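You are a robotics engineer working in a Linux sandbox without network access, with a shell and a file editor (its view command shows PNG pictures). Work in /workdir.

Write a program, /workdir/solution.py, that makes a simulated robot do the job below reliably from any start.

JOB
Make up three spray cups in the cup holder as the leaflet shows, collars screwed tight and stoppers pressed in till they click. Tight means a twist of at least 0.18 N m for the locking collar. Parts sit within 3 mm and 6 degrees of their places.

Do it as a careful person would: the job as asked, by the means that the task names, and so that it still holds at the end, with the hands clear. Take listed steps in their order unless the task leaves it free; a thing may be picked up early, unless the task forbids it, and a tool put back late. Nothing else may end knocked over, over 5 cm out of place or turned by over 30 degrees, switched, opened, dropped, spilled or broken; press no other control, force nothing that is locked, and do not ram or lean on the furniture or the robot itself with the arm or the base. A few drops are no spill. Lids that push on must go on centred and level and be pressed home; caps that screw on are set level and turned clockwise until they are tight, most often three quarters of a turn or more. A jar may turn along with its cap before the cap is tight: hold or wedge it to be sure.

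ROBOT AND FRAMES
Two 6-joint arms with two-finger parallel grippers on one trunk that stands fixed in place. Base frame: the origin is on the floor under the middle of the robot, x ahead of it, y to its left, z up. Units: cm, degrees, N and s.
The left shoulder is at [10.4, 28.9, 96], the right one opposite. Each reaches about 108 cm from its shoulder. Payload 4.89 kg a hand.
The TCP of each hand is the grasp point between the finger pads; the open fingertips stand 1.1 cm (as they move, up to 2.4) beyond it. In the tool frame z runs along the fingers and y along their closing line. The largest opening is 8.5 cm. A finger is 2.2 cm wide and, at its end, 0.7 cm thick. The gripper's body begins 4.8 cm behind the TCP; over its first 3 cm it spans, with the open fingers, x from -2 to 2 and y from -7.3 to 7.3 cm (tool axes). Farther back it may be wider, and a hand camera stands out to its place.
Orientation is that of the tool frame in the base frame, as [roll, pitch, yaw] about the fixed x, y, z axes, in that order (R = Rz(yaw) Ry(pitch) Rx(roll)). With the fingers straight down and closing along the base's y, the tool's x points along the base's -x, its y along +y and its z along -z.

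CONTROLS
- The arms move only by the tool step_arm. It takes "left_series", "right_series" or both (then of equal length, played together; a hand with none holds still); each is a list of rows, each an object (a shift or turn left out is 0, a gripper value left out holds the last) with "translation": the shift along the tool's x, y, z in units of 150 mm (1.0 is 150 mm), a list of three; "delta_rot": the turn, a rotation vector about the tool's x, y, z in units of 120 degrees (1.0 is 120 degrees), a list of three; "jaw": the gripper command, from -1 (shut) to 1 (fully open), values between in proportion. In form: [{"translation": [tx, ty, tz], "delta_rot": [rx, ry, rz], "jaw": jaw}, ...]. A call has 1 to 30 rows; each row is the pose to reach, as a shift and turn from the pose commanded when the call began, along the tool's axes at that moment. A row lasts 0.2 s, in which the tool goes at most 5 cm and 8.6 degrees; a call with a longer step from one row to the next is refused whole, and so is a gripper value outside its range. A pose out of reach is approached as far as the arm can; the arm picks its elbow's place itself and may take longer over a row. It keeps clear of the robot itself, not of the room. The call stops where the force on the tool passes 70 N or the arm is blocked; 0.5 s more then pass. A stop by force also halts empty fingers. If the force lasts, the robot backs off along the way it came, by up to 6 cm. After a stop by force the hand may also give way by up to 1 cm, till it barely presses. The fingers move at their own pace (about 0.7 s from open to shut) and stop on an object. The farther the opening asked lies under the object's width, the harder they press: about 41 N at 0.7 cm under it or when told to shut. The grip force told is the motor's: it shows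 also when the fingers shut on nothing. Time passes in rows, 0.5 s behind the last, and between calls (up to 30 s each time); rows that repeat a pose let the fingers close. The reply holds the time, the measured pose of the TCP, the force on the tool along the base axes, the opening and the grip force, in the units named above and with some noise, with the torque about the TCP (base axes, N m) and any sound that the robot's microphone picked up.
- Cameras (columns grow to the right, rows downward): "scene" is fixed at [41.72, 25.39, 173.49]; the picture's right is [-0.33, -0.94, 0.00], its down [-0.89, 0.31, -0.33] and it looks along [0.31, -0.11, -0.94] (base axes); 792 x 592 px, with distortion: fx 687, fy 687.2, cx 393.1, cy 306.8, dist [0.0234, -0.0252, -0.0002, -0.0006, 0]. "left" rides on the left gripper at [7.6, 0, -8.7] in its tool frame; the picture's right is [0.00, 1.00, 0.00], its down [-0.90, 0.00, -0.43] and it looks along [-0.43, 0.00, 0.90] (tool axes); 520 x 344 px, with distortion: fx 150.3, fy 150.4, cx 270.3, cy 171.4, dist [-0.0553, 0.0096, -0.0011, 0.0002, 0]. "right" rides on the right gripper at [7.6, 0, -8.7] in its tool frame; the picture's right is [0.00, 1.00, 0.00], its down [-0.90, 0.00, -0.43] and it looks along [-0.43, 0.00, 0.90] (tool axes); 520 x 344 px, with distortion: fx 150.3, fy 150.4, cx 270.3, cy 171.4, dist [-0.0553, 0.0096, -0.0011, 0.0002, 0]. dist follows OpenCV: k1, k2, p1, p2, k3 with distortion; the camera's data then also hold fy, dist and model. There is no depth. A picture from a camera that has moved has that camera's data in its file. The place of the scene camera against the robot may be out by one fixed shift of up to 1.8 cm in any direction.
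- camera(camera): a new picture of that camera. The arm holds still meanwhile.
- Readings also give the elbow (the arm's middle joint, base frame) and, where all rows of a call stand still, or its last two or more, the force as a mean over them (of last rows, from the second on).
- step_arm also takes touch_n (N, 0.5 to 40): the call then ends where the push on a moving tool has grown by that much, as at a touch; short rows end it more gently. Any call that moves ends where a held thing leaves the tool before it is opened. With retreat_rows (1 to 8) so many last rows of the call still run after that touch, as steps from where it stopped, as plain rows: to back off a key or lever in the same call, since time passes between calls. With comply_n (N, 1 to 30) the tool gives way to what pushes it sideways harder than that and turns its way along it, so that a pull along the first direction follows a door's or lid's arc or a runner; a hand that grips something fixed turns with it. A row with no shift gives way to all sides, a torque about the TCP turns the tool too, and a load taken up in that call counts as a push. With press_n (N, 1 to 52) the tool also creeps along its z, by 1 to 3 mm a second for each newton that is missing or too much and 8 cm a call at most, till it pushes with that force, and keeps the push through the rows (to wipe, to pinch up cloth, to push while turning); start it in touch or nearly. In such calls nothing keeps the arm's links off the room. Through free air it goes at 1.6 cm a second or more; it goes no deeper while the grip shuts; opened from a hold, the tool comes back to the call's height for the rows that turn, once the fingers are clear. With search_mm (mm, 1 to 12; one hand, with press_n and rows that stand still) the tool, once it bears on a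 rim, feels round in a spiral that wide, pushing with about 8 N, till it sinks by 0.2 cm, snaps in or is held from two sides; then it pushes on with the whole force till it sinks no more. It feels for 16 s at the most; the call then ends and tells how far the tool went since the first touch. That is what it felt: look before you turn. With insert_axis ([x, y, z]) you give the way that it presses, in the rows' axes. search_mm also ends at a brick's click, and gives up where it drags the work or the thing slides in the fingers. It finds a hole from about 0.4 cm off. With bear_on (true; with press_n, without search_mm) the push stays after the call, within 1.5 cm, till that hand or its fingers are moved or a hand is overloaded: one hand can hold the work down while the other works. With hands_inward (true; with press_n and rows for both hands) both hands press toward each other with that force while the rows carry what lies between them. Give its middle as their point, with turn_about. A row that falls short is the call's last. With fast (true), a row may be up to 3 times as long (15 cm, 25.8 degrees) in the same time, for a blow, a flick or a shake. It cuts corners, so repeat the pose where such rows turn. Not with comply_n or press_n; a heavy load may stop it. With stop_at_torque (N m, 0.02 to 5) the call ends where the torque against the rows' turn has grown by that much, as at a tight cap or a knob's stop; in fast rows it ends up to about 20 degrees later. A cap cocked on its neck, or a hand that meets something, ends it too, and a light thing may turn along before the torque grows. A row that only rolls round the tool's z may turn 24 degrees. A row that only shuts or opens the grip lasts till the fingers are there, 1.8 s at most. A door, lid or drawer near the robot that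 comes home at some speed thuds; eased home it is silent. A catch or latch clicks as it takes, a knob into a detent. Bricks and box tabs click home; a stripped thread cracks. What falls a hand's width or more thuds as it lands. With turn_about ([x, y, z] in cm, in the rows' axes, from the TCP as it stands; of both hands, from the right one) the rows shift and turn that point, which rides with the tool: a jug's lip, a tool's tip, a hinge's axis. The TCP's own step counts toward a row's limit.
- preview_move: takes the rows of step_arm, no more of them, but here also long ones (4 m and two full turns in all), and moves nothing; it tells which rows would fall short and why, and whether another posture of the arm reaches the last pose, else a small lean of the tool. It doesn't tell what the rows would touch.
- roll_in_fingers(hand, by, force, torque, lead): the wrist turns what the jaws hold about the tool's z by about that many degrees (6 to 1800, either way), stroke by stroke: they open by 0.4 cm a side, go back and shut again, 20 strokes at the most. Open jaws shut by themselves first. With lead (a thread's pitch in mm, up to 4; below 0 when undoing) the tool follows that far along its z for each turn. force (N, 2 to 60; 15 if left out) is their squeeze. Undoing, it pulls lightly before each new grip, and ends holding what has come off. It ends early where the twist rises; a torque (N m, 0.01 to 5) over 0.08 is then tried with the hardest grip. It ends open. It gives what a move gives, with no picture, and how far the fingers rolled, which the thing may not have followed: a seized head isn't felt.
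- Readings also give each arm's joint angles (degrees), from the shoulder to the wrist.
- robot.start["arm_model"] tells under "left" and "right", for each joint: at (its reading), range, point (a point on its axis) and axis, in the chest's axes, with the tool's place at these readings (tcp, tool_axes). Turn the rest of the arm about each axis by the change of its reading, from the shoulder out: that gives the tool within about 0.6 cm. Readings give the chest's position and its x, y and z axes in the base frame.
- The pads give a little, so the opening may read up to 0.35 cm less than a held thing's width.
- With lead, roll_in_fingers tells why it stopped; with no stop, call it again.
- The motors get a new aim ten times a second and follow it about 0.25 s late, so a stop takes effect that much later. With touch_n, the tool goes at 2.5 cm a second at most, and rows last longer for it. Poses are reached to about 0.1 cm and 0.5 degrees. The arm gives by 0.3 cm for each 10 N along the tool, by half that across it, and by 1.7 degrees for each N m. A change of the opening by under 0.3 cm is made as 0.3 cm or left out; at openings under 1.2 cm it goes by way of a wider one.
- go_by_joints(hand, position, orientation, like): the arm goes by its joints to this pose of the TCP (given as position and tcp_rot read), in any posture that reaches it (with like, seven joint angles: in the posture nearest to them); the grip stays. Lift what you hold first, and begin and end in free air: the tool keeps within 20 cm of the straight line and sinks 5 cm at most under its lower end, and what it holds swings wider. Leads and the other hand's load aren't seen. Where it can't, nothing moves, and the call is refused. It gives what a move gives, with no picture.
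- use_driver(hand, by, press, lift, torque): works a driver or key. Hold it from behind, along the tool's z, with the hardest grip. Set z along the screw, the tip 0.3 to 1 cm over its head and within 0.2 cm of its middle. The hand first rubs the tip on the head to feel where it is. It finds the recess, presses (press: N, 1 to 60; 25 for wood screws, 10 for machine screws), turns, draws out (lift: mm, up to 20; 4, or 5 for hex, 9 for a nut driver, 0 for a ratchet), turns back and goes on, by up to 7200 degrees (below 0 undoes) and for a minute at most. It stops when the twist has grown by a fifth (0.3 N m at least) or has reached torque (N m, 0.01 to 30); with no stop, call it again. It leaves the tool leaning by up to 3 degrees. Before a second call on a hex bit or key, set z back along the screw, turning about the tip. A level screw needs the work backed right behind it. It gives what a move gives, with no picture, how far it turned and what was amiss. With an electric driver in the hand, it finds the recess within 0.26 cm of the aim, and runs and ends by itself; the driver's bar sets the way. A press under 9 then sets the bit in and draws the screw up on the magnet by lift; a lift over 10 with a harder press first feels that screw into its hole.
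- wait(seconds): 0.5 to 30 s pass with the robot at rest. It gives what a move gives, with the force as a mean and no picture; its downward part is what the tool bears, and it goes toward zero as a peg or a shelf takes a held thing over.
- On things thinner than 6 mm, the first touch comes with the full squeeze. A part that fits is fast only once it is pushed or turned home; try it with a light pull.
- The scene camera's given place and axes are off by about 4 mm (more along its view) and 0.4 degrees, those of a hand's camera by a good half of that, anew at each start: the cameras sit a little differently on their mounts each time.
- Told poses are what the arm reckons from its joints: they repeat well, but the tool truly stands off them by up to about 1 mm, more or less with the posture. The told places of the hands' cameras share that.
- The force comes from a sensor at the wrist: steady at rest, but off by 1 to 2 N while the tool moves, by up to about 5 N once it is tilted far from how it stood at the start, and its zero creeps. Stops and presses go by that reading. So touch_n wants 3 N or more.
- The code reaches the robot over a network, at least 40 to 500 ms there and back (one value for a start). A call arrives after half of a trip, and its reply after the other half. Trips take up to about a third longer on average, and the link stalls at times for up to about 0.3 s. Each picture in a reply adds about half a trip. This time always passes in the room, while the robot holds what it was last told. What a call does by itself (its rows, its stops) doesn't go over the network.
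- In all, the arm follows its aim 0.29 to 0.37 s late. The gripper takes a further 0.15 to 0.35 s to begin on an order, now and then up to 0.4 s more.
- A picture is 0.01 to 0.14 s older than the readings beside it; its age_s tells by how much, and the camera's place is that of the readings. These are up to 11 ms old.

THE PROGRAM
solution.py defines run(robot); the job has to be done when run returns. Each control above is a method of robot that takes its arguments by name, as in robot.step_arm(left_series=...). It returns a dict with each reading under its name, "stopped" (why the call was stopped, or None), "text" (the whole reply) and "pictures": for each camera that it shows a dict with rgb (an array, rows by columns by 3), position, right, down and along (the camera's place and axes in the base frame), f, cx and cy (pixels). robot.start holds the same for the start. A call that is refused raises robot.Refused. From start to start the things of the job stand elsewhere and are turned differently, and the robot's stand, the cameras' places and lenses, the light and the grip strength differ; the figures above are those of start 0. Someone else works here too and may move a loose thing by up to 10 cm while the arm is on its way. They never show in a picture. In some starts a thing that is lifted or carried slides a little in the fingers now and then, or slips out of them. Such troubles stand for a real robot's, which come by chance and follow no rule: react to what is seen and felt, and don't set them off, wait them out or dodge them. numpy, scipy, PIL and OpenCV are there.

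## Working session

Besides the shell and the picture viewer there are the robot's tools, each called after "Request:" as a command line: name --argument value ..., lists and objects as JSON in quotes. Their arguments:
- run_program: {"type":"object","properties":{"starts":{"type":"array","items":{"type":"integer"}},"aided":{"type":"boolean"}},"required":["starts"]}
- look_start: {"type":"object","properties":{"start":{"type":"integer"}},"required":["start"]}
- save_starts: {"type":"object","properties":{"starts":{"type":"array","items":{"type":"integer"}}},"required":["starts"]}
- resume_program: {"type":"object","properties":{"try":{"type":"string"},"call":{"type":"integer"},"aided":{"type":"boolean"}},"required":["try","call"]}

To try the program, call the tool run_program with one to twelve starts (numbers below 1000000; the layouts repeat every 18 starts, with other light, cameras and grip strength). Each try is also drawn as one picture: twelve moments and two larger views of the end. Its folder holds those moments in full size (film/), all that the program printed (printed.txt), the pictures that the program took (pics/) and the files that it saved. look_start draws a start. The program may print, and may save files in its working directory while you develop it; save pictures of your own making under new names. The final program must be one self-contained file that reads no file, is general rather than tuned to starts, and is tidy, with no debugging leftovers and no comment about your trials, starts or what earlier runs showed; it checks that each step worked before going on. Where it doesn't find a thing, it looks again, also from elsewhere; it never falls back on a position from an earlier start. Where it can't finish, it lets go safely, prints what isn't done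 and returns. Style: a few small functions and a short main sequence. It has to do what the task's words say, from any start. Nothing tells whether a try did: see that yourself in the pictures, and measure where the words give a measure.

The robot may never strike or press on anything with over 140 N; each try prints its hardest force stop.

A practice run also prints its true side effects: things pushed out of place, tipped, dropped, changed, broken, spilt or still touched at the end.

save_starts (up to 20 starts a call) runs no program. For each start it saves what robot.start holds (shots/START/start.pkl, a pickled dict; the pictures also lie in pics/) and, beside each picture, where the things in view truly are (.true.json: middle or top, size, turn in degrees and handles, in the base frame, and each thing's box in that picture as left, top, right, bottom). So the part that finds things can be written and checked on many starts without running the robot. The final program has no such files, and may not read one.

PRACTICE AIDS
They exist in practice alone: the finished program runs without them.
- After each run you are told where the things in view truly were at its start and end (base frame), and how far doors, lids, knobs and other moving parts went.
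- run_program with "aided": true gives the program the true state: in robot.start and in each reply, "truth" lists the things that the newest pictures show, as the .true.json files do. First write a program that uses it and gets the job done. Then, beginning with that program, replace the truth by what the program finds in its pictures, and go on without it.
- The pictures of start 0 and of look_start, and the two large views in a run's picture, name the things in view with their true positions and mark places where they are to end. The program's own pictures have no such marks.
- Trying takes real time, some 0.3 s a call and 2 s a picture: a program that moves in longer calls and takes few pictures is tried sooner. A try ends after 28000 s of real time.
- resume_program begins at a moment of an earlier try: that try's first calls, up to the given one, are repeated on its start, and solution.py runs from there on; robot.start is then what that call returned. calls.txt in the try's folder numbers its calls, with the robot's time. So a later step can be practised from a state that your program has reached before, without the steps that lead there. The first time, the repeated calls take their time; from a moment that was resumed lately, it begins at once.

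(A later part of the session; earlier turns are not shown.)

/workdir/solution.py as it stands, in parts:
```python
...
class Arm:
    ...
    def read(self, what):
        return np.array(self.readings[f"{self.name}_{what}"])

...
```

```bash
cd /workdir && ls && cat src/*.py > solution.py && wc -l solution.py && python -c "import ast;ast.parse(open('solution.py').read())" && grep -n "STRESS\|truth\|open(" solution.py; md5sum solution.py
```

```text
dev
pics
runs
shots
solution.py
src
src_v1
src_v2
src_v3
src_v4
src_v5
src_v6
src_v7
src_v8
start0
tab.py
1293 solution.py
c31a4e5a4f41346709c4ddfe4c139525  solution.py
```

Request:
run_program --starts '[3000,3001,3002,3003,3004,3005,3006,3007,3008,3009,3010,3011]'

```text
start 3000: the program ran to its end; ended at 1429 s after 607 calls; force stops 0; side effects: none; picture: runs/048_start3000/film.png
truly, at the start (base frame, cm): outer cup middle [70.0, 49.0, 76.3], turned 10.0 degrees; cup liner middle [82.0, 43.5, 78.6], turned 5.0 degrees; strainer lid middle [72.8, -18.8, 77.0], turned 14.0 degrees; outer cup middle [71.7, 32.8, 78.8], turned -99.0 degrees; cup liner middle [93.4, 31.4, 76.1], turned -86.0 degrees; strainer lid middle [72.1, -26.9, 77.0], turned -173.0 degrees; outer cup middle [70.8, 23.9, 78.8], turned -61.0 degrees; cup liner middle [86.6, 23.3, 78.6], turned -179.0 degrees; strainer lid middle [70.5, -38.4, 76.5], turned 40.0 degrees; locking collar middle [81.3, -15.7, 76.0], turned -90.0 degrees; spout stopper middle [88.3, -15.7, 76.4], turned -90.0 degrees; locking collar middle [81.3, -24.5, 76.0], turned -90.0 degrees; spout stopper middle [88.3, -24.5, 76.4], turned -90.0 degrees; locking collar middle [80.2, -36.8, 76.0], turned 75.0 degrees; spout stopper middle [93.5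, -15.1, 74.9], turned 80.0 degrees; cup board middle [78.9, 32.0, 74.6], turned -90.0 degrees
truly, at the end (base frame, cm): outer cup middle [83.0, 12.8, 78.6], turned 107.0 degrees; cup liner middle [83.0, -4.8, 78.9], turned -171.0 degrees; strainer lid middle [83.0, 4.0, 83.4], turned -99.0 degrees; outer cup middle [82.9, 4.1, 78.6], turned 79.0 degrees; cup liner middle [83.0, 12.7, 78.9], turned 69.0 degrees; strainer lid middle [82.9, 12.7, 83.4], turned 97.0 degrees; outer cup middle [83.0, -4.7, 78.6], turned 123.0 degrees; cup liner middle [83.0, 4.0, 78.9], turned 4.0 degrees; strainer lid middle [83.0, -4.7, 83.4], turned 32.0 degrees; locking collar middle [83.0, -4.7, 82.2], turned 169.0 degrees; spout stopper middle [83.0, -4.7, 85.6], turned -79.0 degrees; locking collar middle [82.9, 4.1, 82.2], turned 145.0 degrees; spout stopper middle [83.0, 4.0, 85.6], turned -71.0 degrees; locking collar middle [83.0, 12.8, 82.2], turned 24.0 degrees; spout stopper middle [82.9, 12.7, 85.6], turned 134.0 degrees; cup board middle [78.9, 32.0, 74.6], turned -90.0 degrees
cup 2: a part is no longer where it was

start 3001: the program ran to its end; ended at 2889 s after 1155 calls; force stops 0; side effects: cp cup1 on the floor; picture: runs/048_start3001/film.png
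truly, at the start (base frame, cm): outer cup middle [59.6, 43.9, 76.3], turned 4.0 degrees; cup liner middle [72.1, 34.1, 78.6], turned 153.0 degrees; strainer lid middle [57.7, -20.7, 77.0], turned -90.0 degrees; outer cup middle [58.7, 26.9, 78.8], turned 163.0 degrees; cup liner middle [70.5, 26.8, 78.6], turned 173.0 degrees; strainer lid middle [59.5, -28.9, 77.0], turned -90.0 degrees; outer cup middle [56.5, 19.5, 78.8], turned -79.0 degrees; cup liner middle [75.6, 18.3, 77.3], turned 98.0 degrees; strainer lid middle [58.1, -40.4, 77.0], turned -160.0 degrees; locking collar middle [67.5, -19.6, 76.0], turned 16.0 degrees; spout stopper middle [73.3, -20.7, 76.4], turned -90.0 degrees; locking collar middle [66.3, -29.5, 76.0], turned -90.0 degrees; spout stopper middle [73.3, -29.5, 76.4], turned -90.0 degrees; locking collar middle [66.6, -41.2, 76.0], turned -62.0 degrees; spout stopper middle [77.7, -32.6, 74.9], turned -21.0 degrees; cup board middle [63.9, 27.0, 74.6], turned -90.0 degrees
truly, at the end (base frame, cm): cup liner middle [72.1, 34.1, 78.6], turned 153.0 degrees; strainer lid middle [57.7, -20.7, 77.0], turned -90.0 degrees; outer cup middle [67.8, -9.8, 78.6], turned 80.0 degrees; cup liner middle [70.5, 26.8, 78.6], turned 173.0 degrees; strainer lid middle [59.5, -28.9, 77.0], turned -90.0 degrees; outer cup middle [67.9, -1.1, 78.6], turned -130.0 degrees; cup liner middle [75.6, 18.3, 77.3], turned 98.0 degrees; strainer lid middle [58.1, -40.4, 77.0], turned -160.0 degrees; locking collar middle [67.5, -19.6, 76.0], turned 16.0 degrees; spout stopper middle [73.3, -20.7, 76.4], turned -90.0 degrees; locking collar middle [66.3, -29.5, 76.0], turned -90.0 degrees; spout stopper middle [73.3, -29.5, 76.4], turned -90.0 degrees; locking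 collar middle [66.6, -41.2, 76.0], turned -62.0 degrees; spout stopper middle [77.7, -32.6, 74.9], turned -21.0 degrees; lid board middle [64.9, -29.5, 75.0], turned -90.0 degrees; cup board middle [63.9, 27.0, 74.6], turned -90.0 degrees
cup 3: stopped in row 11 (left hand): the held thing left the tool; the commanded pose is now the measured one
cup 3: no way to bring a cup to the holder
cup 3: no way to bring a cup to the holder
cup 3: no way to bring a cup to the holder
cup 3: no way to bring a cup to the holder
cup 3: no way to bring a cup to the holder
cup 3: no way to bring a cup to the holder
cup 3: no way to bring a cup to the holder
cup 3: no way to bring a cup to the holder
cup 3: no way to bring a cup to the holder
Stopped: cup 3 could not be put in place. Not done: cup 3, liner 1, liner 2, liner 3, lid 3, lid 2, lid 1, collar 3, collar 2, collar 1, stopper 3, stopper 2, stopper 1

start 3002: the program ran to its end; ended at 1339 s after 559 calls; force stops 0; side effects: none; picture: runs/048_start3002/film.png
truly, at the start (base frame, cm): outer cup middle [67.4, 37.1, 78.8], turned 104.0 degrees; cup liner middle [78.4, 37.7, 78.6], turned -60.0 degrees; strainer lid middle [68.3, -20.0, 77.0], turned -93.0 degrees; outer cup middle [66.9, 28.2, 78.8], turned 100.0 degrees; cup liner middle [78.1, 27.0, 78.6], turned -90.0 degrees; strainer lid middle [67.9, -28.8, 77.0], turned -93.0 degrees; outer cup middle [69.0, 10.5, 76.3], turned 180.0 degrees; cup liner middle [78.1, 18.9, 78.6], turned -90.0 degrees; strainer lid middle [67.1, -40.7, 77.0], turned 38.0 degrees; locking collar middle [75.4, -21.1, 76.0], turned -89.0 degrees; spout stopper middle [79.8, -22.2, 76.1], turned 142.0 degrees; locking collar middle [76.5, -29.2, 76.0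], turned -93.0 degrees; spout stopper middle [82.2, -24.9, 76.1], turned 110.0 degrees; locking collar middle [76.0, -38.0, 76.0], turned -93.0 degrees; spout stopper middle [83.0, -38.3, 76.4], turned -93.0 degrees; lid board middle [75.1, -29.1, 75.0], turned -93.0 degrees
truly, at the end (base frame, cm): outer cup middle [78.0, -1.1, 78.6], turned -88.0 degrees; cup liner middle [77.9, -9.7, 78.9], turned 142.0 degrees; strainer lid middle [77.9, -9.7, 83.4], turned 153.0 degrees; outer cup middle [77.9, -9.7, 78.6], turned -74.0 degrees; cup liner middle [77.9, 7.7, 78.9], turned 97.0 degrees; strainer lid middle [78.0, 7.7, 83.4], turned 174.0 degrees; outer cup middle [78.0, 7.7, 78.6], turned 140.0 degrees; cup liner middle [78.0, -1.1, 78.9], turned 164.0 degrees; strainer lid middle [78.0, -1.1, 83.4], turned -54.0 degrees; locking collar middle [78.0, -1.1, 82.2], turned -106.0 degrees; spout stopper middle [78.0, -1.1, 85.6], turned -22.0 degrees; locking collar middle [77.9, -9.7, 82.2], turned -159.0 degrees; spout stopper middle [77.9, -9.7, 85.6], turned -59.0 degrees; locking collar middle [78.0, 7.7, 82.2], turned 178.0 degrees; spout stopper middle [78.0, 7.7, 85.6], turned -53.0 degrees; cup board middle [73.9, 27.0, 74.6], turned -90.0 degrees
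collar 3: a part is no longer where it was

start 3003: the program ran to its end; ended at 1121 s after 499 calls; force stops 0; side effects: none; picture: runs/048_start3003/film.png
truly, at the start (base frame, cm): outer cup middle [62.3, 35.5, 78.8], turned 86.0 degrees; cup liner middle [74.4, 37.6, 78.6], turned 127.0 degrees; strainer lid middle [62.7, -20.7, 77.0], turned -90.0 degrees; outer cup middle [65.6, 26.6, 78.8], turned -94.0 degrees; cup liner middle [74.0, 26.0, 78.6], turned -94.0 degrees; strainer lid middle [62.7, -29.5, 77.0], turned -90.0 degrees; outer cup middle [65.0, 18.6, 78.8], turned -94.0 degrees; cup liner middle [72.2, 17.8, 78.6], turned -169.0 degrees; strainer lid middle [63.8, -40.3, 77.0], turned 8.0 degrees; locking collar middle [71.3, -20.7, 76.0], turned -90.0 degrees; spout stopper middle [78.3, -20.7, 76.4], turned -90.0 degrees; locking collar middle [71.3, -29.5, 76.0], turned -90.0 degrees; spout stopper middle [78.3, -29.5, 76.4], turned -90.0 degrees; locking collar middle [71.3, -38.3, 76.0], turned -90.0 degrees; spout stopper middle [80.4, -37.9, 76.1], turned -4.0 degrees; lid board middle [69.9, -29.5, 75.0], turned -90.0 degrees
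truly, at the end (base frame, cm): outer cup middle [72.9, -9.7, 78.6], turned -34.0 degrees; cup liner middle [72.9, -9.8, 78.9], turned -42.0 degrees; strainer lid middle [72.9, -9.8, 83.4], turned 158.0 degrees; outer cup middle [73.0, -1.0, 78.6], turned 48.0 degrees; cup liner middle [73.1, -1.0, 78.9], turned 59.0 degrees; strainer lid middle [73.0, 7.7, 83.4], turned -175.0 degrees; outer cup middle [73.0, 7.7, 78.6], turned 91.0 degrees; cup liner middle [73.0, 7.7, 78.9], turned 36.0 degrees; strainer lid middle [73.1, -1.0, 83.4], turned -82.0 degrees; locking collar middle [73.0, 7.7, 82.2], turned 155.0 degrees; spout stopper middle [73.0, 7.7, 85.6], turned -68.0 degrees; locking collar middle [72.9, -9.7, 82.2], turned -144.0 degrees; spout stopper middle [73.1, -1.0, 85.6], turned -68.0 degrees; locking collar middle [73.0, -1.0, 82.2], turned -101.0 degrees; spout stopper middle [72.9, -9.8, 85.6], turned -20.0 degrees; lid board middle [69.9, -29.5, 75.0], turned -90.0 degrees

start 3004: the program ran to its end; ended at 1348 s after 535 calls; force stops 0; side effects: none; picture: runs/048_start3004/film.png
truly, at the start (base frame, cm): outer cup middle [69.2, 40.6, 78.8], turned -94.0 degrees; cup liner middle [77.6, 40.0, 78.6], turned -94.0 degrees; strainer lid middle [67.7, -15.7, 77.0], turned -90.0 degrees; outer cup middle [68.6, 32.6, 78.8], turned -94.0 degrees; cup liner middle [65.6, 17.7, 77.4], turned 78.0 degrees; strainer lid middle [67.7, -24.5, 77.0], turned -90.0 degrees; outer cup middle [68.1, 24.5, 78.8], turned -94.0 degrees; cup liner middle [79.5, 21.8, 78.6], turned 107.0 degrees; strainer lid middle [65.0, -35.0, 77.0], turned 154.0 degrees; locking collar middle [76.3, -15.7, 76.0], turned -90.0 degrees;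 spout stopper middle [83.3, -15.7, 76.4], turned -90.0 degrees; locking collar middle [76.3, -24.5, 76.0], turned -90.0 degrees; spout stopper middle [81.8, -23.2, 76.1], turned 86.0 degrees; locking collar middle [76.3, -33.3, 76.0], turned -90.0 degrees; spout stopper middle [83.3, -33.3, 76.4], turned -90.0 degrees; cup board middle [72.8, 32.2, 74.6], turned -94.0 degrees
truly, at the end (base frame, cm): outer cup middle [78.0, 4.0, 78.6], turned 111.0 degrees; cup liner middle [78.1, 4.0, 78.9], turned 102.0 degrees; strainer lid middle [77.9, 12.8, 83.4], turned 166.0 degrees; outer cup middle [78.0, -4.8, 78.6], turned 61.0 degrees; cup liner middle [78.1, -4.7, 78.9], turned -50.0 degrees; strainer lid middle [78.0, -4.7, 83.4], turned 150.0 degrees; outer cup middle [77.9, 12.8, 78.6], turned 91.0 degrees; cup liner middle [77.9, 12.8, 78.9], turned -64.0 degrees; strainer lid middle [78.0, 4.0, 83.4], turned 55.0 degrees; locking collar middle [78.0, 4.0, 82.2], turned 173.0 degrees; spout stopper middle [77.9, 12.8, 85.6], turned -68.0 degrees; locking collar middle [78.0, -4.8, 82.2], turned -148.0 degrees; spout stopper middle [78.0, -4.7, 85.6], turned -53.0 degrees; locking collar middle [77.9, 12.8, 82.2], turned 149.0 degrees; spout stopper middle [78.0, 4.0, 85.6], turned -66.0 degrees; cup board middle [72.8, 32.2, 74.6], turned -94.0 degrees
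lid 2: a part is no longer where it was

start 3005: the program ran to its end; ended at 1346 s after 556 calls; force stops 0; side effects: none; picture: runs/048_start3005/film.png
truly, at the start (base frame, cm): outer cup middle [73.3, 41.9, 78.8], turned -10.0 degrees; cup liner middle [84.6, 41.0, 78.6], turned 85.0 degrees; strainer lid middle [72.6, -15.6, 77.0], turned -92.0 degrees; outer cup middle [81.7, 31.3, 78.8], turned -173.0 degrees; cup liner middle [89.4, 32.9, 77.4], turned 162.0 degrees; strainer lid middle [71.5, -25.1, 77.0], turned -33.0 degrees; outer cup middle [72.5, 23.4, 78.8], turned 82.0 degrees; cup liner middle [72.4, 31.5, 78.6], turned -5.0 degrees; strainer lid middle [72.1, -33.1, 77.0], turned -92.0 degrees; locking collar middle [81.2, -15.8, 76.0], turned -92.0 degrees; spout stopper middle [88.2, -16.0, 76.4], turned -92.0 degrees; locking collar middle [81.0, -24.6, 76.0], turned -92.0 degrees; spout stopper middle [88.0, -24.8, 76.4], turned -92.0 degrees; locking collar middle [80.7, -33.4, 76.0], turned -92.0 degrees; spout stopper middle [87.8, -39.8, 74.9], turned -144.0 degrees; cup board middle [78.9, 32.0, 74.6], turned -90.0 degrees
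truly, at the end (base frame, cm): outer cup middle [83.0, 3.9, 78.6], turned 157.0 degrees; cup liner middle [82.9, 3.9, 78.9], turned -81.0 degrees; strainer lid middle [83.0, 12.7, 83.4], turned 156.0 degrees; outer cup middle [82.9, -4.8, 78.6], turned 39.0 degrees; cup liner middle [82.9, 12.7, 78.9], turned -12.0 degrees; strainer lid middle [83.0, -4.8, 83.4], turned -133.0 degrees; outer cup middle [83.0, 12.7, 78.6], turned -47.0 degrees; cup liner middle [83.0, -4.8, 78.9], turned -159.0 degrees; strainer lid middle [82.9, 3.9, 83.4], turned 174.0 degrees; locking collar middle [82.9, -4.8, 82.2], turned 179.0 degrees; spout stopper middle [82.9, 3.9, 85.6], turned -85.0 degrees; locking collar middle [83.0, 3.9, 82.2], turned 165.0 degrees; spout stopper middle [83.0, 12.7, 85.6], turned -66.0 degrees; locking collar middle [83.0, 12.7, 82.2], turned 156.0 degrees; spout stopper middle [83.0, -4.8, 85.6], turned 83.0 degrees; cup board middle [78.9, 32.0, 74.6], turned -90.0 degrees
stopper 1: the stopper is not in the fingers as it should be

start 3006: the program ran to its end; ended at 1373 s after 543 calls; force stops 0; side effects: none; picture: runs/048_start3006/film.png
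truly, at the start (base frame, cm): outer cup middle [74.8, 45.2, 78.8], turned -90.0 degrees; cup liner middle [83.2, 45.1, 78.6], turned -90.0 degrees; strainer lid middle [72.7, -10.7, 77.0], turned -90.0 degrees; outer cup middle [71.1, 37.5, 78.8], turned 26.0 degrees; cup liner middle [83.2, 37.0, 78.6], turned -90.0 degrees; strainer lid middle [72.7, -19.5, 77.0], turned -90.0 degrees; outer cup middle [73.5, 25.3, 78.8], turned 21.0 degrees; cup liner middle [85.8, 26.6, 78.6], turned 65.0 degrees; strainer lid middle [69.5, -28.7, 77.0], turned -21.0 degrees; locking collar middle [81.3, -10.7, 76.0], turned -90.0 degrees; spout stopper middle [88.0, -8.7, 76.1], turned 167.0 degrees; locking collar middle [81.3, -19.5, 76.0], turned -90.0 degrees; spout stopper middle [88.3, -19.5, 76.4], turned -90.0 degrees; locking collar middle [79.4, -27.9, 76.0], turned 180.0 degrees; spout stopper middle [88.3, -28.3, 76.4], turned -90.0 degrees; lid board middle [79.9, -19.5, 75.0], turned -90.0 degrees
truly, at the end (base frame, cm): outer cup middle [83.0, 17.7, 78.6], turned 131.0 degrees; cup liner middle [83.0, 9.0, 78.9], turned 52.0 degrees; strainer lid middle [83.0, 0.1, 83.4], turned 156.0 degrees; outer cup middle [83.0, 9.0, 78.6], turned 168.0 degrees; cup liner middle [82.9, 17.7, 78.9], turned 96.0 degrees; strainer lid middle [82.9, 9.0, 83.4], turned 168.0 degrees; outer cup middle [83.0, 0.1, 78.6], turned -118.0 degrees; cup liner middle [83.0, 0.1, 78.9], turned -154.0 degrees; strainer lid middle [82.9, 17.7, 83.4], turned -115.0 degrees; locking collar middle [83.0, 0.1, 82.2], turned 177.0 degrees; spout stopper middle [83.0, 0.1, 85.6], turned -174.0 degrees; locking collar middle [83.0, 9.0, 82.2], turned 165.0 degrees; spout stopper middle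 [82.9, 17.7, 85.6], turned -60.0 degrees; locking collar middle [83.0, 17.7, 82.2], turned 75.0 degrees; spout stopper middle [82.9, 9.0, 85.6], turned -66.0 degrees; lid board middle [79.9, -19.5, 75.0], turned -90.0 degrees
liner 1: a part is no longer where it was

start 3007: the program ran to its end; ended at 1275 s after 559 calls; force stops 0; side effects: none; picture: runs/048_start3007/film.png
truly, at the start (base frame, cm): outer cup middle [54.6, 44.3, 76.3], turned 85.0 degrees; cup liner middle [71.9, 48.7, 78.6], turned 83.0 degrees; strainer lid middle [62.7, -10.7, 77.0], turned -90.0 degrees; outer cup middle [64.7, 37.0, 78.8], turned -90.0 degrees; cup liner middle [60.8, 21.7, 77.4], turned 24.0 degrees; strainer lid middle [62.7, -19.5, 77.0], turned -90.0 degrees; outer cup middle [75.1, 37.5, 78.8], turned 139.0 degrees; cup liner middle [81.2, 34.0, 76.1], turned 114.0 degrees; strainer lid middle [60.7, -30.2, 77.0], turned -126.0 degrees; locking collar middle [71.3, -10.7, 76.0], turned -90.0 degrees; spout stopper middle [77.7, -15.3, 76.1], turned -60.0 degrees; locking collar middle [71.3, -19.5, 76.0], turned -90.0 degrees; spout stopper middle [78.3, -19.5, 76.4], turned -90.0 degrees; locking collar middle [69.4, -32.6, 75.8], turned -112.0 degrees; spout stopper middle [85.8, -30.5, 74.9], turned 151.0 degrees; lid board middle [69.9, -19.5, 75.0], turned -90.0 degrees
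truly, at the end (base frame, cm): outer cup middle [73.0, 17.8, 78.6], turned -52.0 degrees; cup liner middle [73.0, 9.1, 78.9], turned -84.0 degrees; strainer lid middle [73.0, 17.8, 83.4], turned 173.0 degrees; outer cup middle [73.0, 0.2, 78.6], turned 125.0 degrees; cup liner middle [73.0, 0.2, 78.9], turned -129.0 degrees; strainer lid middle [73.0, 9.1, 83.4], turned 163.0 degrees; outer cup middle [73.0, 9.0, 78.6], turned -5.0 degrees; cup liner middle [73.0, 17.8, 78.9], turned -51.0 degrees; strainer lid middle [73.0, 0.1, 83.4], turned 146.0 degrees; locking collar middle [73.0, 9.0, 82.2], turned 177.0 degrees; spout stopper middle [73.0, 9.1, 85.6], turned -173.0 degrees; locking collar middle [73.0, 17.8, 82.2], turned 147.0 degrees; spout stopper middle [73.0, 17.8, 85.6], turned -60.0 degrees; locking collar middle [73.0, 0.2, 82.2], turned -101.0 degrees; spout stopper middle [73.0, 0.1, 85.6], turned 102.0 degrees; cup board middle [68.9, 37.0, 74.6], turned -90.0 degrees

start 3008: the program ran to its end; ended at 1615 s after 658 calls; force stops 0; side effects: none; picture: runs/048_start3008/film.png
truly, at the start (base frame, cm): outer cup middle [52.9, 41.7, 76.3], turned 92.0 degrees; cup liner middle [71.9, 42.1, 78.6], turned 91.0 degrees; strainer lid middle [57.7, -15.7, 77.0], turned -90.0 degrees; outer cup middle [61.8, 30.5, 78.8], turned -88.0 degrees; cup liner middle [72.4, 31.3, 78.6], turned -173.0 degrees; strainer lid middle [58.4, -26.3, 77.0], turned -146.0 degrees; outer cup middle [59.5, 21.7, 78.8], turned 126.0 degrees; cup liner middle [71.2, 24.5, 78.6], turned 95.0 degrees; strainer lid middle [56.3, -36.4, 77.0], turned -122.0 degrees; locking collar middle [66.3, -15.7, 76.0], turned -90.0 degrees; spout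 stopper middle [73.3, -15.7, 76.4], turned -90.0 degrees; locking collar middle [66.3, -24.5, 76.0], turned -90.0 degrees; spout stopper middle [73.3, -24.5, 76.4], turned -90.0 degrees; locking collar middle [66.3, -33.3, 76.0], turned -90.0 degrees; spout stopper middle [74.2, -39.4, 74.9], turned -175.0 degrees; cup board middle [66.0, 30.7, 74.6], turned -88.0 degrees
truly, at the end (base frame, cm): outer cup middle [68.0, 12.7, 78.6], turned 137.0 degrees; cup liner middle [68.0, -4.7, 78.9], turned -80.0 degrees; strainer lid middle [68.0, -4.7, 83.4], turned 155.0 degrees; outer cup middle [68.0, -4.7, 78.6], turned 120.0 degrees; cup liner middle [68.0, 4.0, 78.9], turned -39.0 degrees; strainer lid middle [67.9, 12.7, 83.4], turned 117.0 degrees; outer cup middle [68.0, 4.0, 78.6], turned -42.0 degrees; cup liner middle [67.9, 12.7, 78.9], turned -62.0 degrees; strainer lid middle [68.0, 4.0, 83.4], turned 160.0 degrees; locking collar middle [68.0, 12.7, 82.2], turned 158.0 degrees; spout stopper middle [67.9, 12.7, 85.6], turned -77.0 degrees; locking collar middle [68.0, 4.0, 82.2], turned 177.0 degrees; spout stopper middle [68.0, 4.0, 85.6], turned -58.0 degrees; locking collar middle [68.0, -4.7, 82.2], turned -147.0 degrees; spout stopper middle [68.0, -4.7, 85.6], turned 76.0 degrees; lid board middle [64.9, -24.5, 75.0], turned -90.0 degrees
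cup 3: stopped in row 15 (left hand): the held thing left the tool; the commanded pose is now the measured one

start 3009: the program ran to its end; ended at 1207 s after 532 calls; force stops 0; side effects: none; picture: runs/048_start3009/film.png
truly, at the start (base frame, cm): outer cup middle [54.1, 43.9, 76.3], turned 71.0 degrees; cup liner middle [71.9, 42.7, 78.6], turned -156.0 degrees; strainer lid middle [58.1, -13.4, 77.0], turned 138.0 degrees; outer cup middle [62.1, 32.4, 78.8], turned -96.0 degrees; cup liner middle [70.4, 31.5, 78.6], turned -96.0 degrees; strainer lid middle [57.7, -24.5, 77.0], turned -90.0 degrees; outer cup middle [60.8, 21.9, 78.8], turned -1.0 degrees; cup liner middle [71.7, 24.9, 78.6], turned 79.0 degrees; strainer lid middle [53.7, -38.6, 76.4], turned -88.0 degrees; locking collar middle [68.0, -16.9, 76.0], turned 88.0 degrees; spout stopper middle [73.3, -15.7, 76.4], turned -90.0 degrees; locking collar middle [65.1, -24.4, 76.0], turned -172.0 degrees; spout stopper middle [73.3, -24.5, 76.4], turned -90.0 degrees; locking collar middle [65.9, -36.1, 76.0], turned -112.0 degrees; spout stopper middle [78.2, -32.0, 74.9], turned -12.0 degrees; lid board middle [64.9, -24.5, 75.0], turned -90.0 degrees
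truly, at the end (base frame, cm): outer cup middle [68.0, 12.7, 78.6], turned -72.0 degrees; cup liner middle [67.9, -4.9, 78.9], turned 20.0 degrees; strainer lid middle [67.9, 4.0, 83.4], turned 33.0 degrees; outer cup middle [68.0, -4.9, 78.6], turned 85.0 degrees; cup liner middle [68.0, 12.8, 78.9], turned 111.0 degrees; strainer lid middle [68.1, 12.7, 83.4], turned 177.0 degrees; outer cup middle [68.0, 4.0, 78.6], turned -176.0 degrees; cup liner middle [67.9, 4.0, 78.9], turned -18.0 degrees; strainer lid middle [68.0, -4.9, 83.4], turned -89.0 degrees; locking collar middle [68.0, -4.9, 82.2], turned 11.0 degrees; spout stopper middle [68.1, 12.7, 85.6], turned -70.0 degrees; locking collar middle [68.0, 4.0, 82.2], turned 79.0 degrees; spout stopper middle [67.9, 4.0, 85.6], turned -95.0 degrees; locking collar middle [68.0, 12.7, 82.2], turned -156.0 degrees; spout stopper middle [68.0, -4.9, 85.6], turned 102.0 degrees; lid board middle [64.9, -24.5, 75.0], turned -90.0 degrees

start 3010: the program ran to its end; ended at 1607 s after 695 calls; force stops 0; side effects: none; picture: runs/048_start3010/film.png
truly, at the start (base frame, cm): outer cup middle [69.5, 37.7, 78.8], turned -150.0 degrees; cup liner middle [82.5, 35.9, 76.1], turned -80.0 degrees; strainer lid middle [62.9, -18.8, 77.0], turned 167.0 degrees; outer cup middle [64.7, 27.0, 78.8], turned -90.0 degrees; cup liner middle [76.6, 27.5, 78.6], turned -69.0 degrees; strainer lid middle [62.7, -29.5, 77.0], turned -90.0 degrees; outer cup middle [63.4, 9.5, 76.3], turned -11.0 degrees; cup liner middle [75.4, 17.4, 78.6], turned -146.0 degrees; strainer lid middle [60.4, -43.3, 76.5], turned -76.0 degrees; locking collar middle [71.3, -20.7, 76.0], turned -90.0 degrees;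 spout stopper middle [78.3, -20.7, 76.4], turned -90.0 degrees; locking collar middle [72.4, -30.3, 76.0], turned 104.0 degrees; spout stopper middle [78.1, -27.0, 76.1], turned 168.0 degrees; locking collar middle [74.5, -41.7, 76.0], turned -118.0 degrees; spout stopper middle [80.8, -38.6, 76.1], turned -102.0 degrees; cup board middle [68.9, 27.0, 74.6], turned -90.0 degrees
truly, at the end (base frame, cm): outer cup middle [72.9, -9.7, 78.6], turned 43.0 degrees; cup liner middle [72.9, 7.8, 78.9], turned 68.0 degrees; strainer lid middle [73.0, -1.1, 83.4], turned 54.0 degrees; outer cup middle [72.9, -1.0, 78.6], turned 93.0 degrees; cup liner middle [72.9, -9.7, 78.9], turned 129.0 degrees; strainer lid middle [73.0, 7.8, 83.4], turned -177.0 degrees; outer cup middle [73.0, 7.8, 78.6], turned -139.0 degrees; cup liner middle [72.9, -1.1, 78.9], turned 70.0 degrees; strainer lid middle [73.0, -9.6, 83.4], turned -89.0 degrees; locking collar middle [72.9, -9.7, 82.2], turned 178.0 degrees; spout stopper middle [73.0, 7.8, 85.6], turned -67.0 degrees; locking collar middle [73.0, 7.8, 82.2], turned 22.0 degrees; spout stopper middle [73.0, -9.6, 85.6], turned 75.0 degrees; locking collar middle [72.9, -1.0, 82.2], turned 156.0 degrees; spout stopper middle [73.0, -1.1, 85.6], turned -32.0 degrees; cup board middle [68.9, 27.0, 74.6], turned -90.0 degrees
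collar 2: the collar does not go in
stopper 1: the stopper is not in the fingers as it should be

start 3011: the program ran to its end; ended at 1335 s after 518 calls; force stops 0; side effects: none; picture: runs/048_start3011/film.png
truly, at the start (base frame, cm): outer cup middle [54.7, 35.1, 78.8], turned -90.0 degrees; cup liner middle [65.4, 34.8, 78.6], turned -36.0 degrees; strainer lid middle [52.7, -20.7, 77.0], turned -90.0 degrees; outer cup middle [54.7, 27.0, 78.8], turned -90.0 degrees; cup liner middle [73.7, 25.9, 76.1], turned -101.0 degrees; strainer lid middle [54.0, -29.9, 77.0], turned -74.0 degrees; outer cup middle [54.6, 16.6, 78.8], turned -179.0 degrees; cup liner middle [61.5, 16.2, 78.6], turned 170.0 degrees; strainer lid middle [51.5, -41.8, 77.0], turned -87.0 degrees; locking collar middle [62.2, -18.5, 76.0], turned 171.0 degrees; spout stopper middle [66.8, -25.0, 76.1], turned -46.0 degrees; locking collar middle [61.3, -29.5, 76.0], turned -90.0 degrees; spout stopper middle [68.3, -29.5, 76.4], turned -90.0 degrees; locking collar middle [60.8, -41.3, 76.0], turned 35.0 degrees; spout stopper middle [73.5, -41.2, 74.9], turned 111.0 degrees; cup board middle [58.9, 27.0, 74.6], turned -90.0 degrees
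truly, at the end (base frame, cm): outer cup middle [63.0, -1.1, 78.6], turned 27.0 degrees; cup liner middle [63.0, -9.8, 78.9], turned 158.0 degrees; strainer lid middle [63.0, -9.7, 83.4], turned 161.0 degrees; outer cup middle [62.9, 7.7, 78.6], turned 94.0 degrees; cup liner middle [62.9, 7.7, 78.9], turned 50.0 degrees; strainer lid middle [62.9, 7.8, 83.4], turned -162.0 degrees; outer cup middle [63.0, -9.7, 78.6], turned 36.0 degrees; cup liner middle [63.0, -1.1, 78.9], turned 53.0 degrees; strainer lid middle [63.0, -1.1, 83.4], turned -172.0 degrees; locking collar middle [63.0, -9.7, 82.2], turned 76.0 degrees; spout stopper middle [63.0, -1.1, 85.6], turned -149.0 degrees; locking collar middle [63.0, -1.1, 82.2], turned -147.0 degrees; spout stopper middle [62.9, 7.8, 85.6], turned 14.0 degrees; locking collar middle [62.9, 7.7, 82.2], turned -12.0 degrees; spout stopper middle [63.0, -9.7, 85.6], turned -77.0 degrees; cup board middle [58.9, 27.0, 74.6], turned -90.0 degrees
```

View /workdir/runs/048_start3001/film.png

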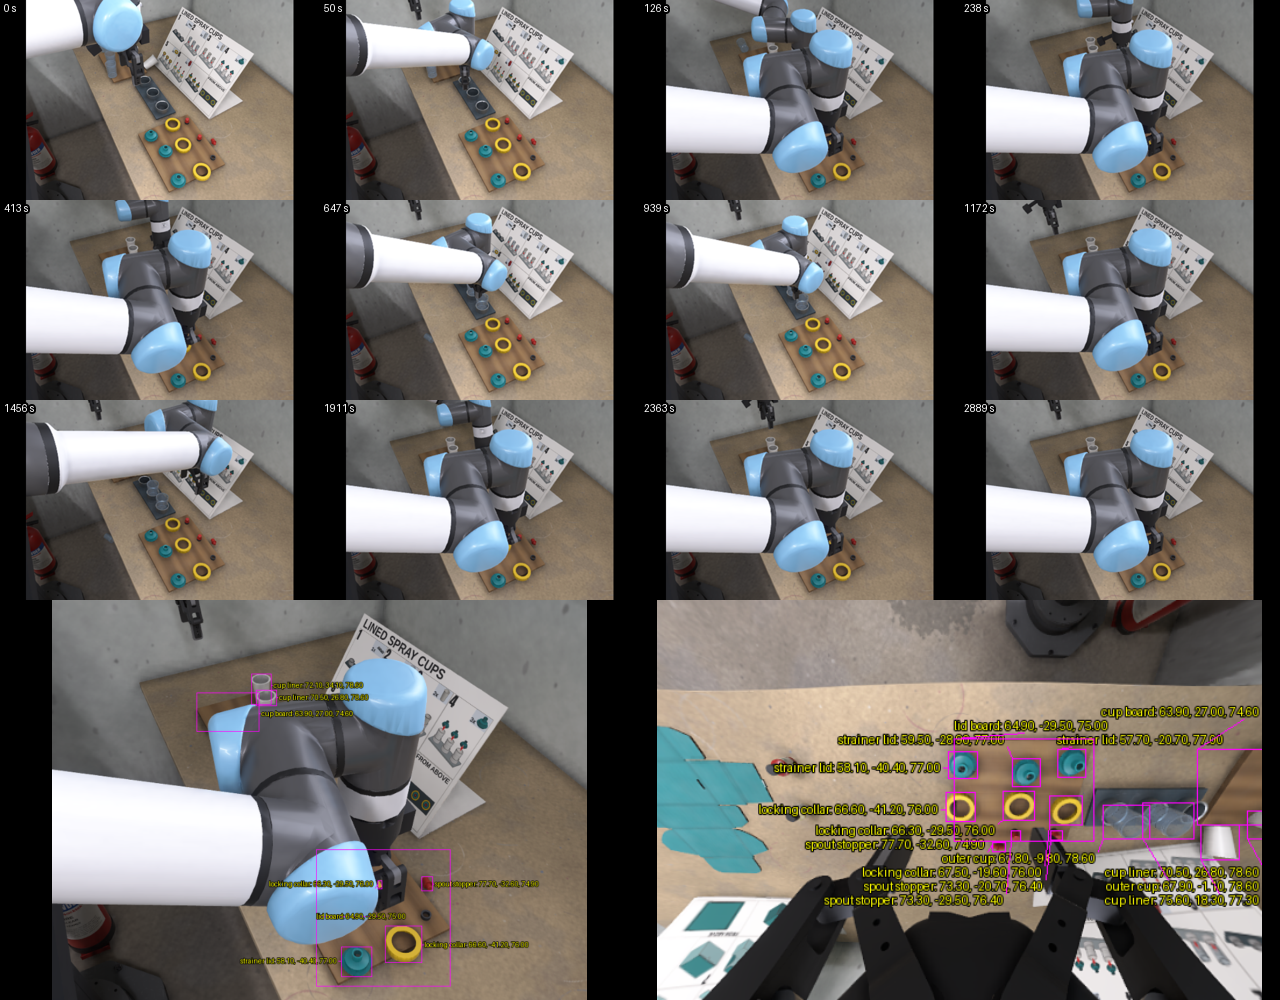

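View /workdir/runs/048_start3010/film.png

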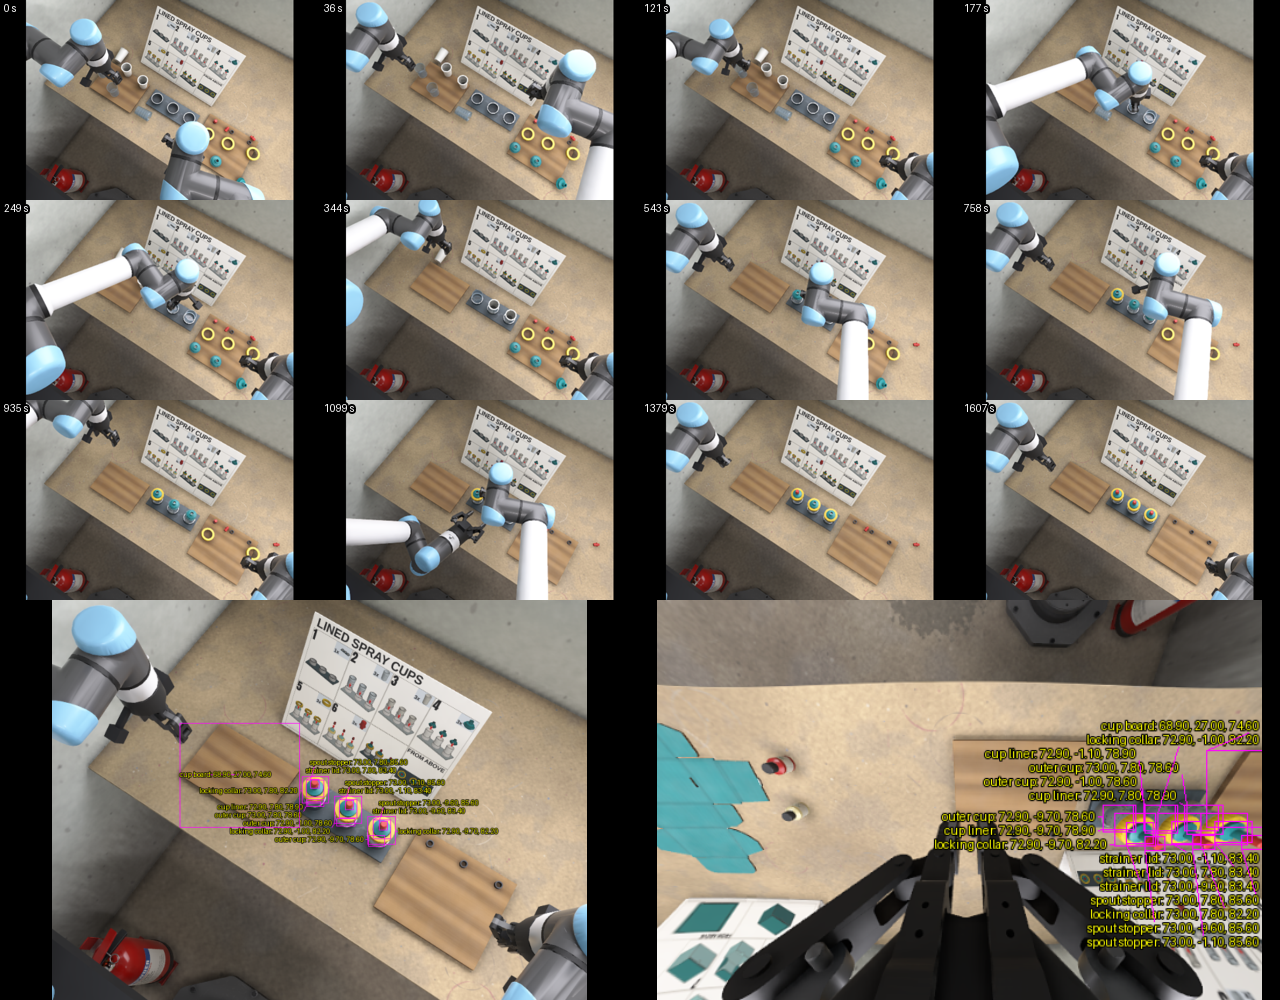

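```bash
cd /workdir; cp -r src src_v9; cp solution.py src_v9/solution_tested.txt; ls runs/048_start3001; head -c 1500 runs/048_start3001/calls.txt; grep -n "left the tool\|thud" runs/048_start3001/calls.txt | cut -c1-300 | head
```

```text
calls.txt
film
film.png
pics
printed.txt
solution.py
1 1.6 s step_arm
2 3.2 s step_arm
3 4.7 s step_arm
4 4.9 s camera
5 6.8 s step_arm
6 12.4 s step_arm
7 14.1 s step_arm
8 14.2 s camera
9 15.9 s step_arm
10 16.0 s camera
11 17.6 s step_arm
12 17.8 s camera
13 19.4 s step_arm
14 19.6 s camera
15 21.6 s step_arm
16 23.3 s step_arm
17 25.0 s step_arm
18 25.2 s camera
19 27.9 s step_arm
20 28.0 s camera
21 30.3 s step_arm
22 30.5 s camera
23 32.3 s step_arm
24 32.5 s camera
25 35.4 s step_arm
26 36.9 s step_arm
27 37.0 s camera
28 38.7 s step_arm
29 44.2 s step_arm
30 46.4 s step_arm
31 46.5 s camera
32 48.2 s step_arm
33 48.3 s camera
34 50.0 s step_arm
35 50.1 s camera
36 51.7 s step_arm
37 51.9 s camera
38 53.9 s step_arm
39 55.6 s step_arm
40 57.3 s step_arm
41 57.4 s camera
42 59.2 s step_arm
43 59.4 s camera
44 61.0 s step_arm
45 61.2 s camera
46 63.2 s step_arm
47 63.3 s camera
48 65.3 s step_arm
49 81.1 s step_arm
50 100.5 s step_arm
51 102.4 s step_arm
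52 102.5 s camera
53 104.2 s step_arm
54 106.5 s step_arm
55 107.5 s step_arm
56 107.6 s camera
57 109.6 s step_arm
58 112.3 s step_arm
59 114.9 s step_arm
60 116.2 s step_arm
61 117.4 s step_arm
62 119.2 s step_arm
63 122.0 s step_arm
64 123.1 s step_arm
65 125.8 s step_arm
66 126.7 s step_arm
67 133.0 s step_arm
68 135.0 s step_arm
69 136.4 s step_arm
70 137.8 s step_arm
71 142.5 s step_arm
72 142.6 s camera
73 145.5 s step_arm
74 147.5 s step_arm
75 147.6 s camera
76 149.2 s step_arm
77 151.4 s step_arm
78 151.5 s camera
79 153.4 s step_arm
80 156.4 s step_arm
81 158.3 
```

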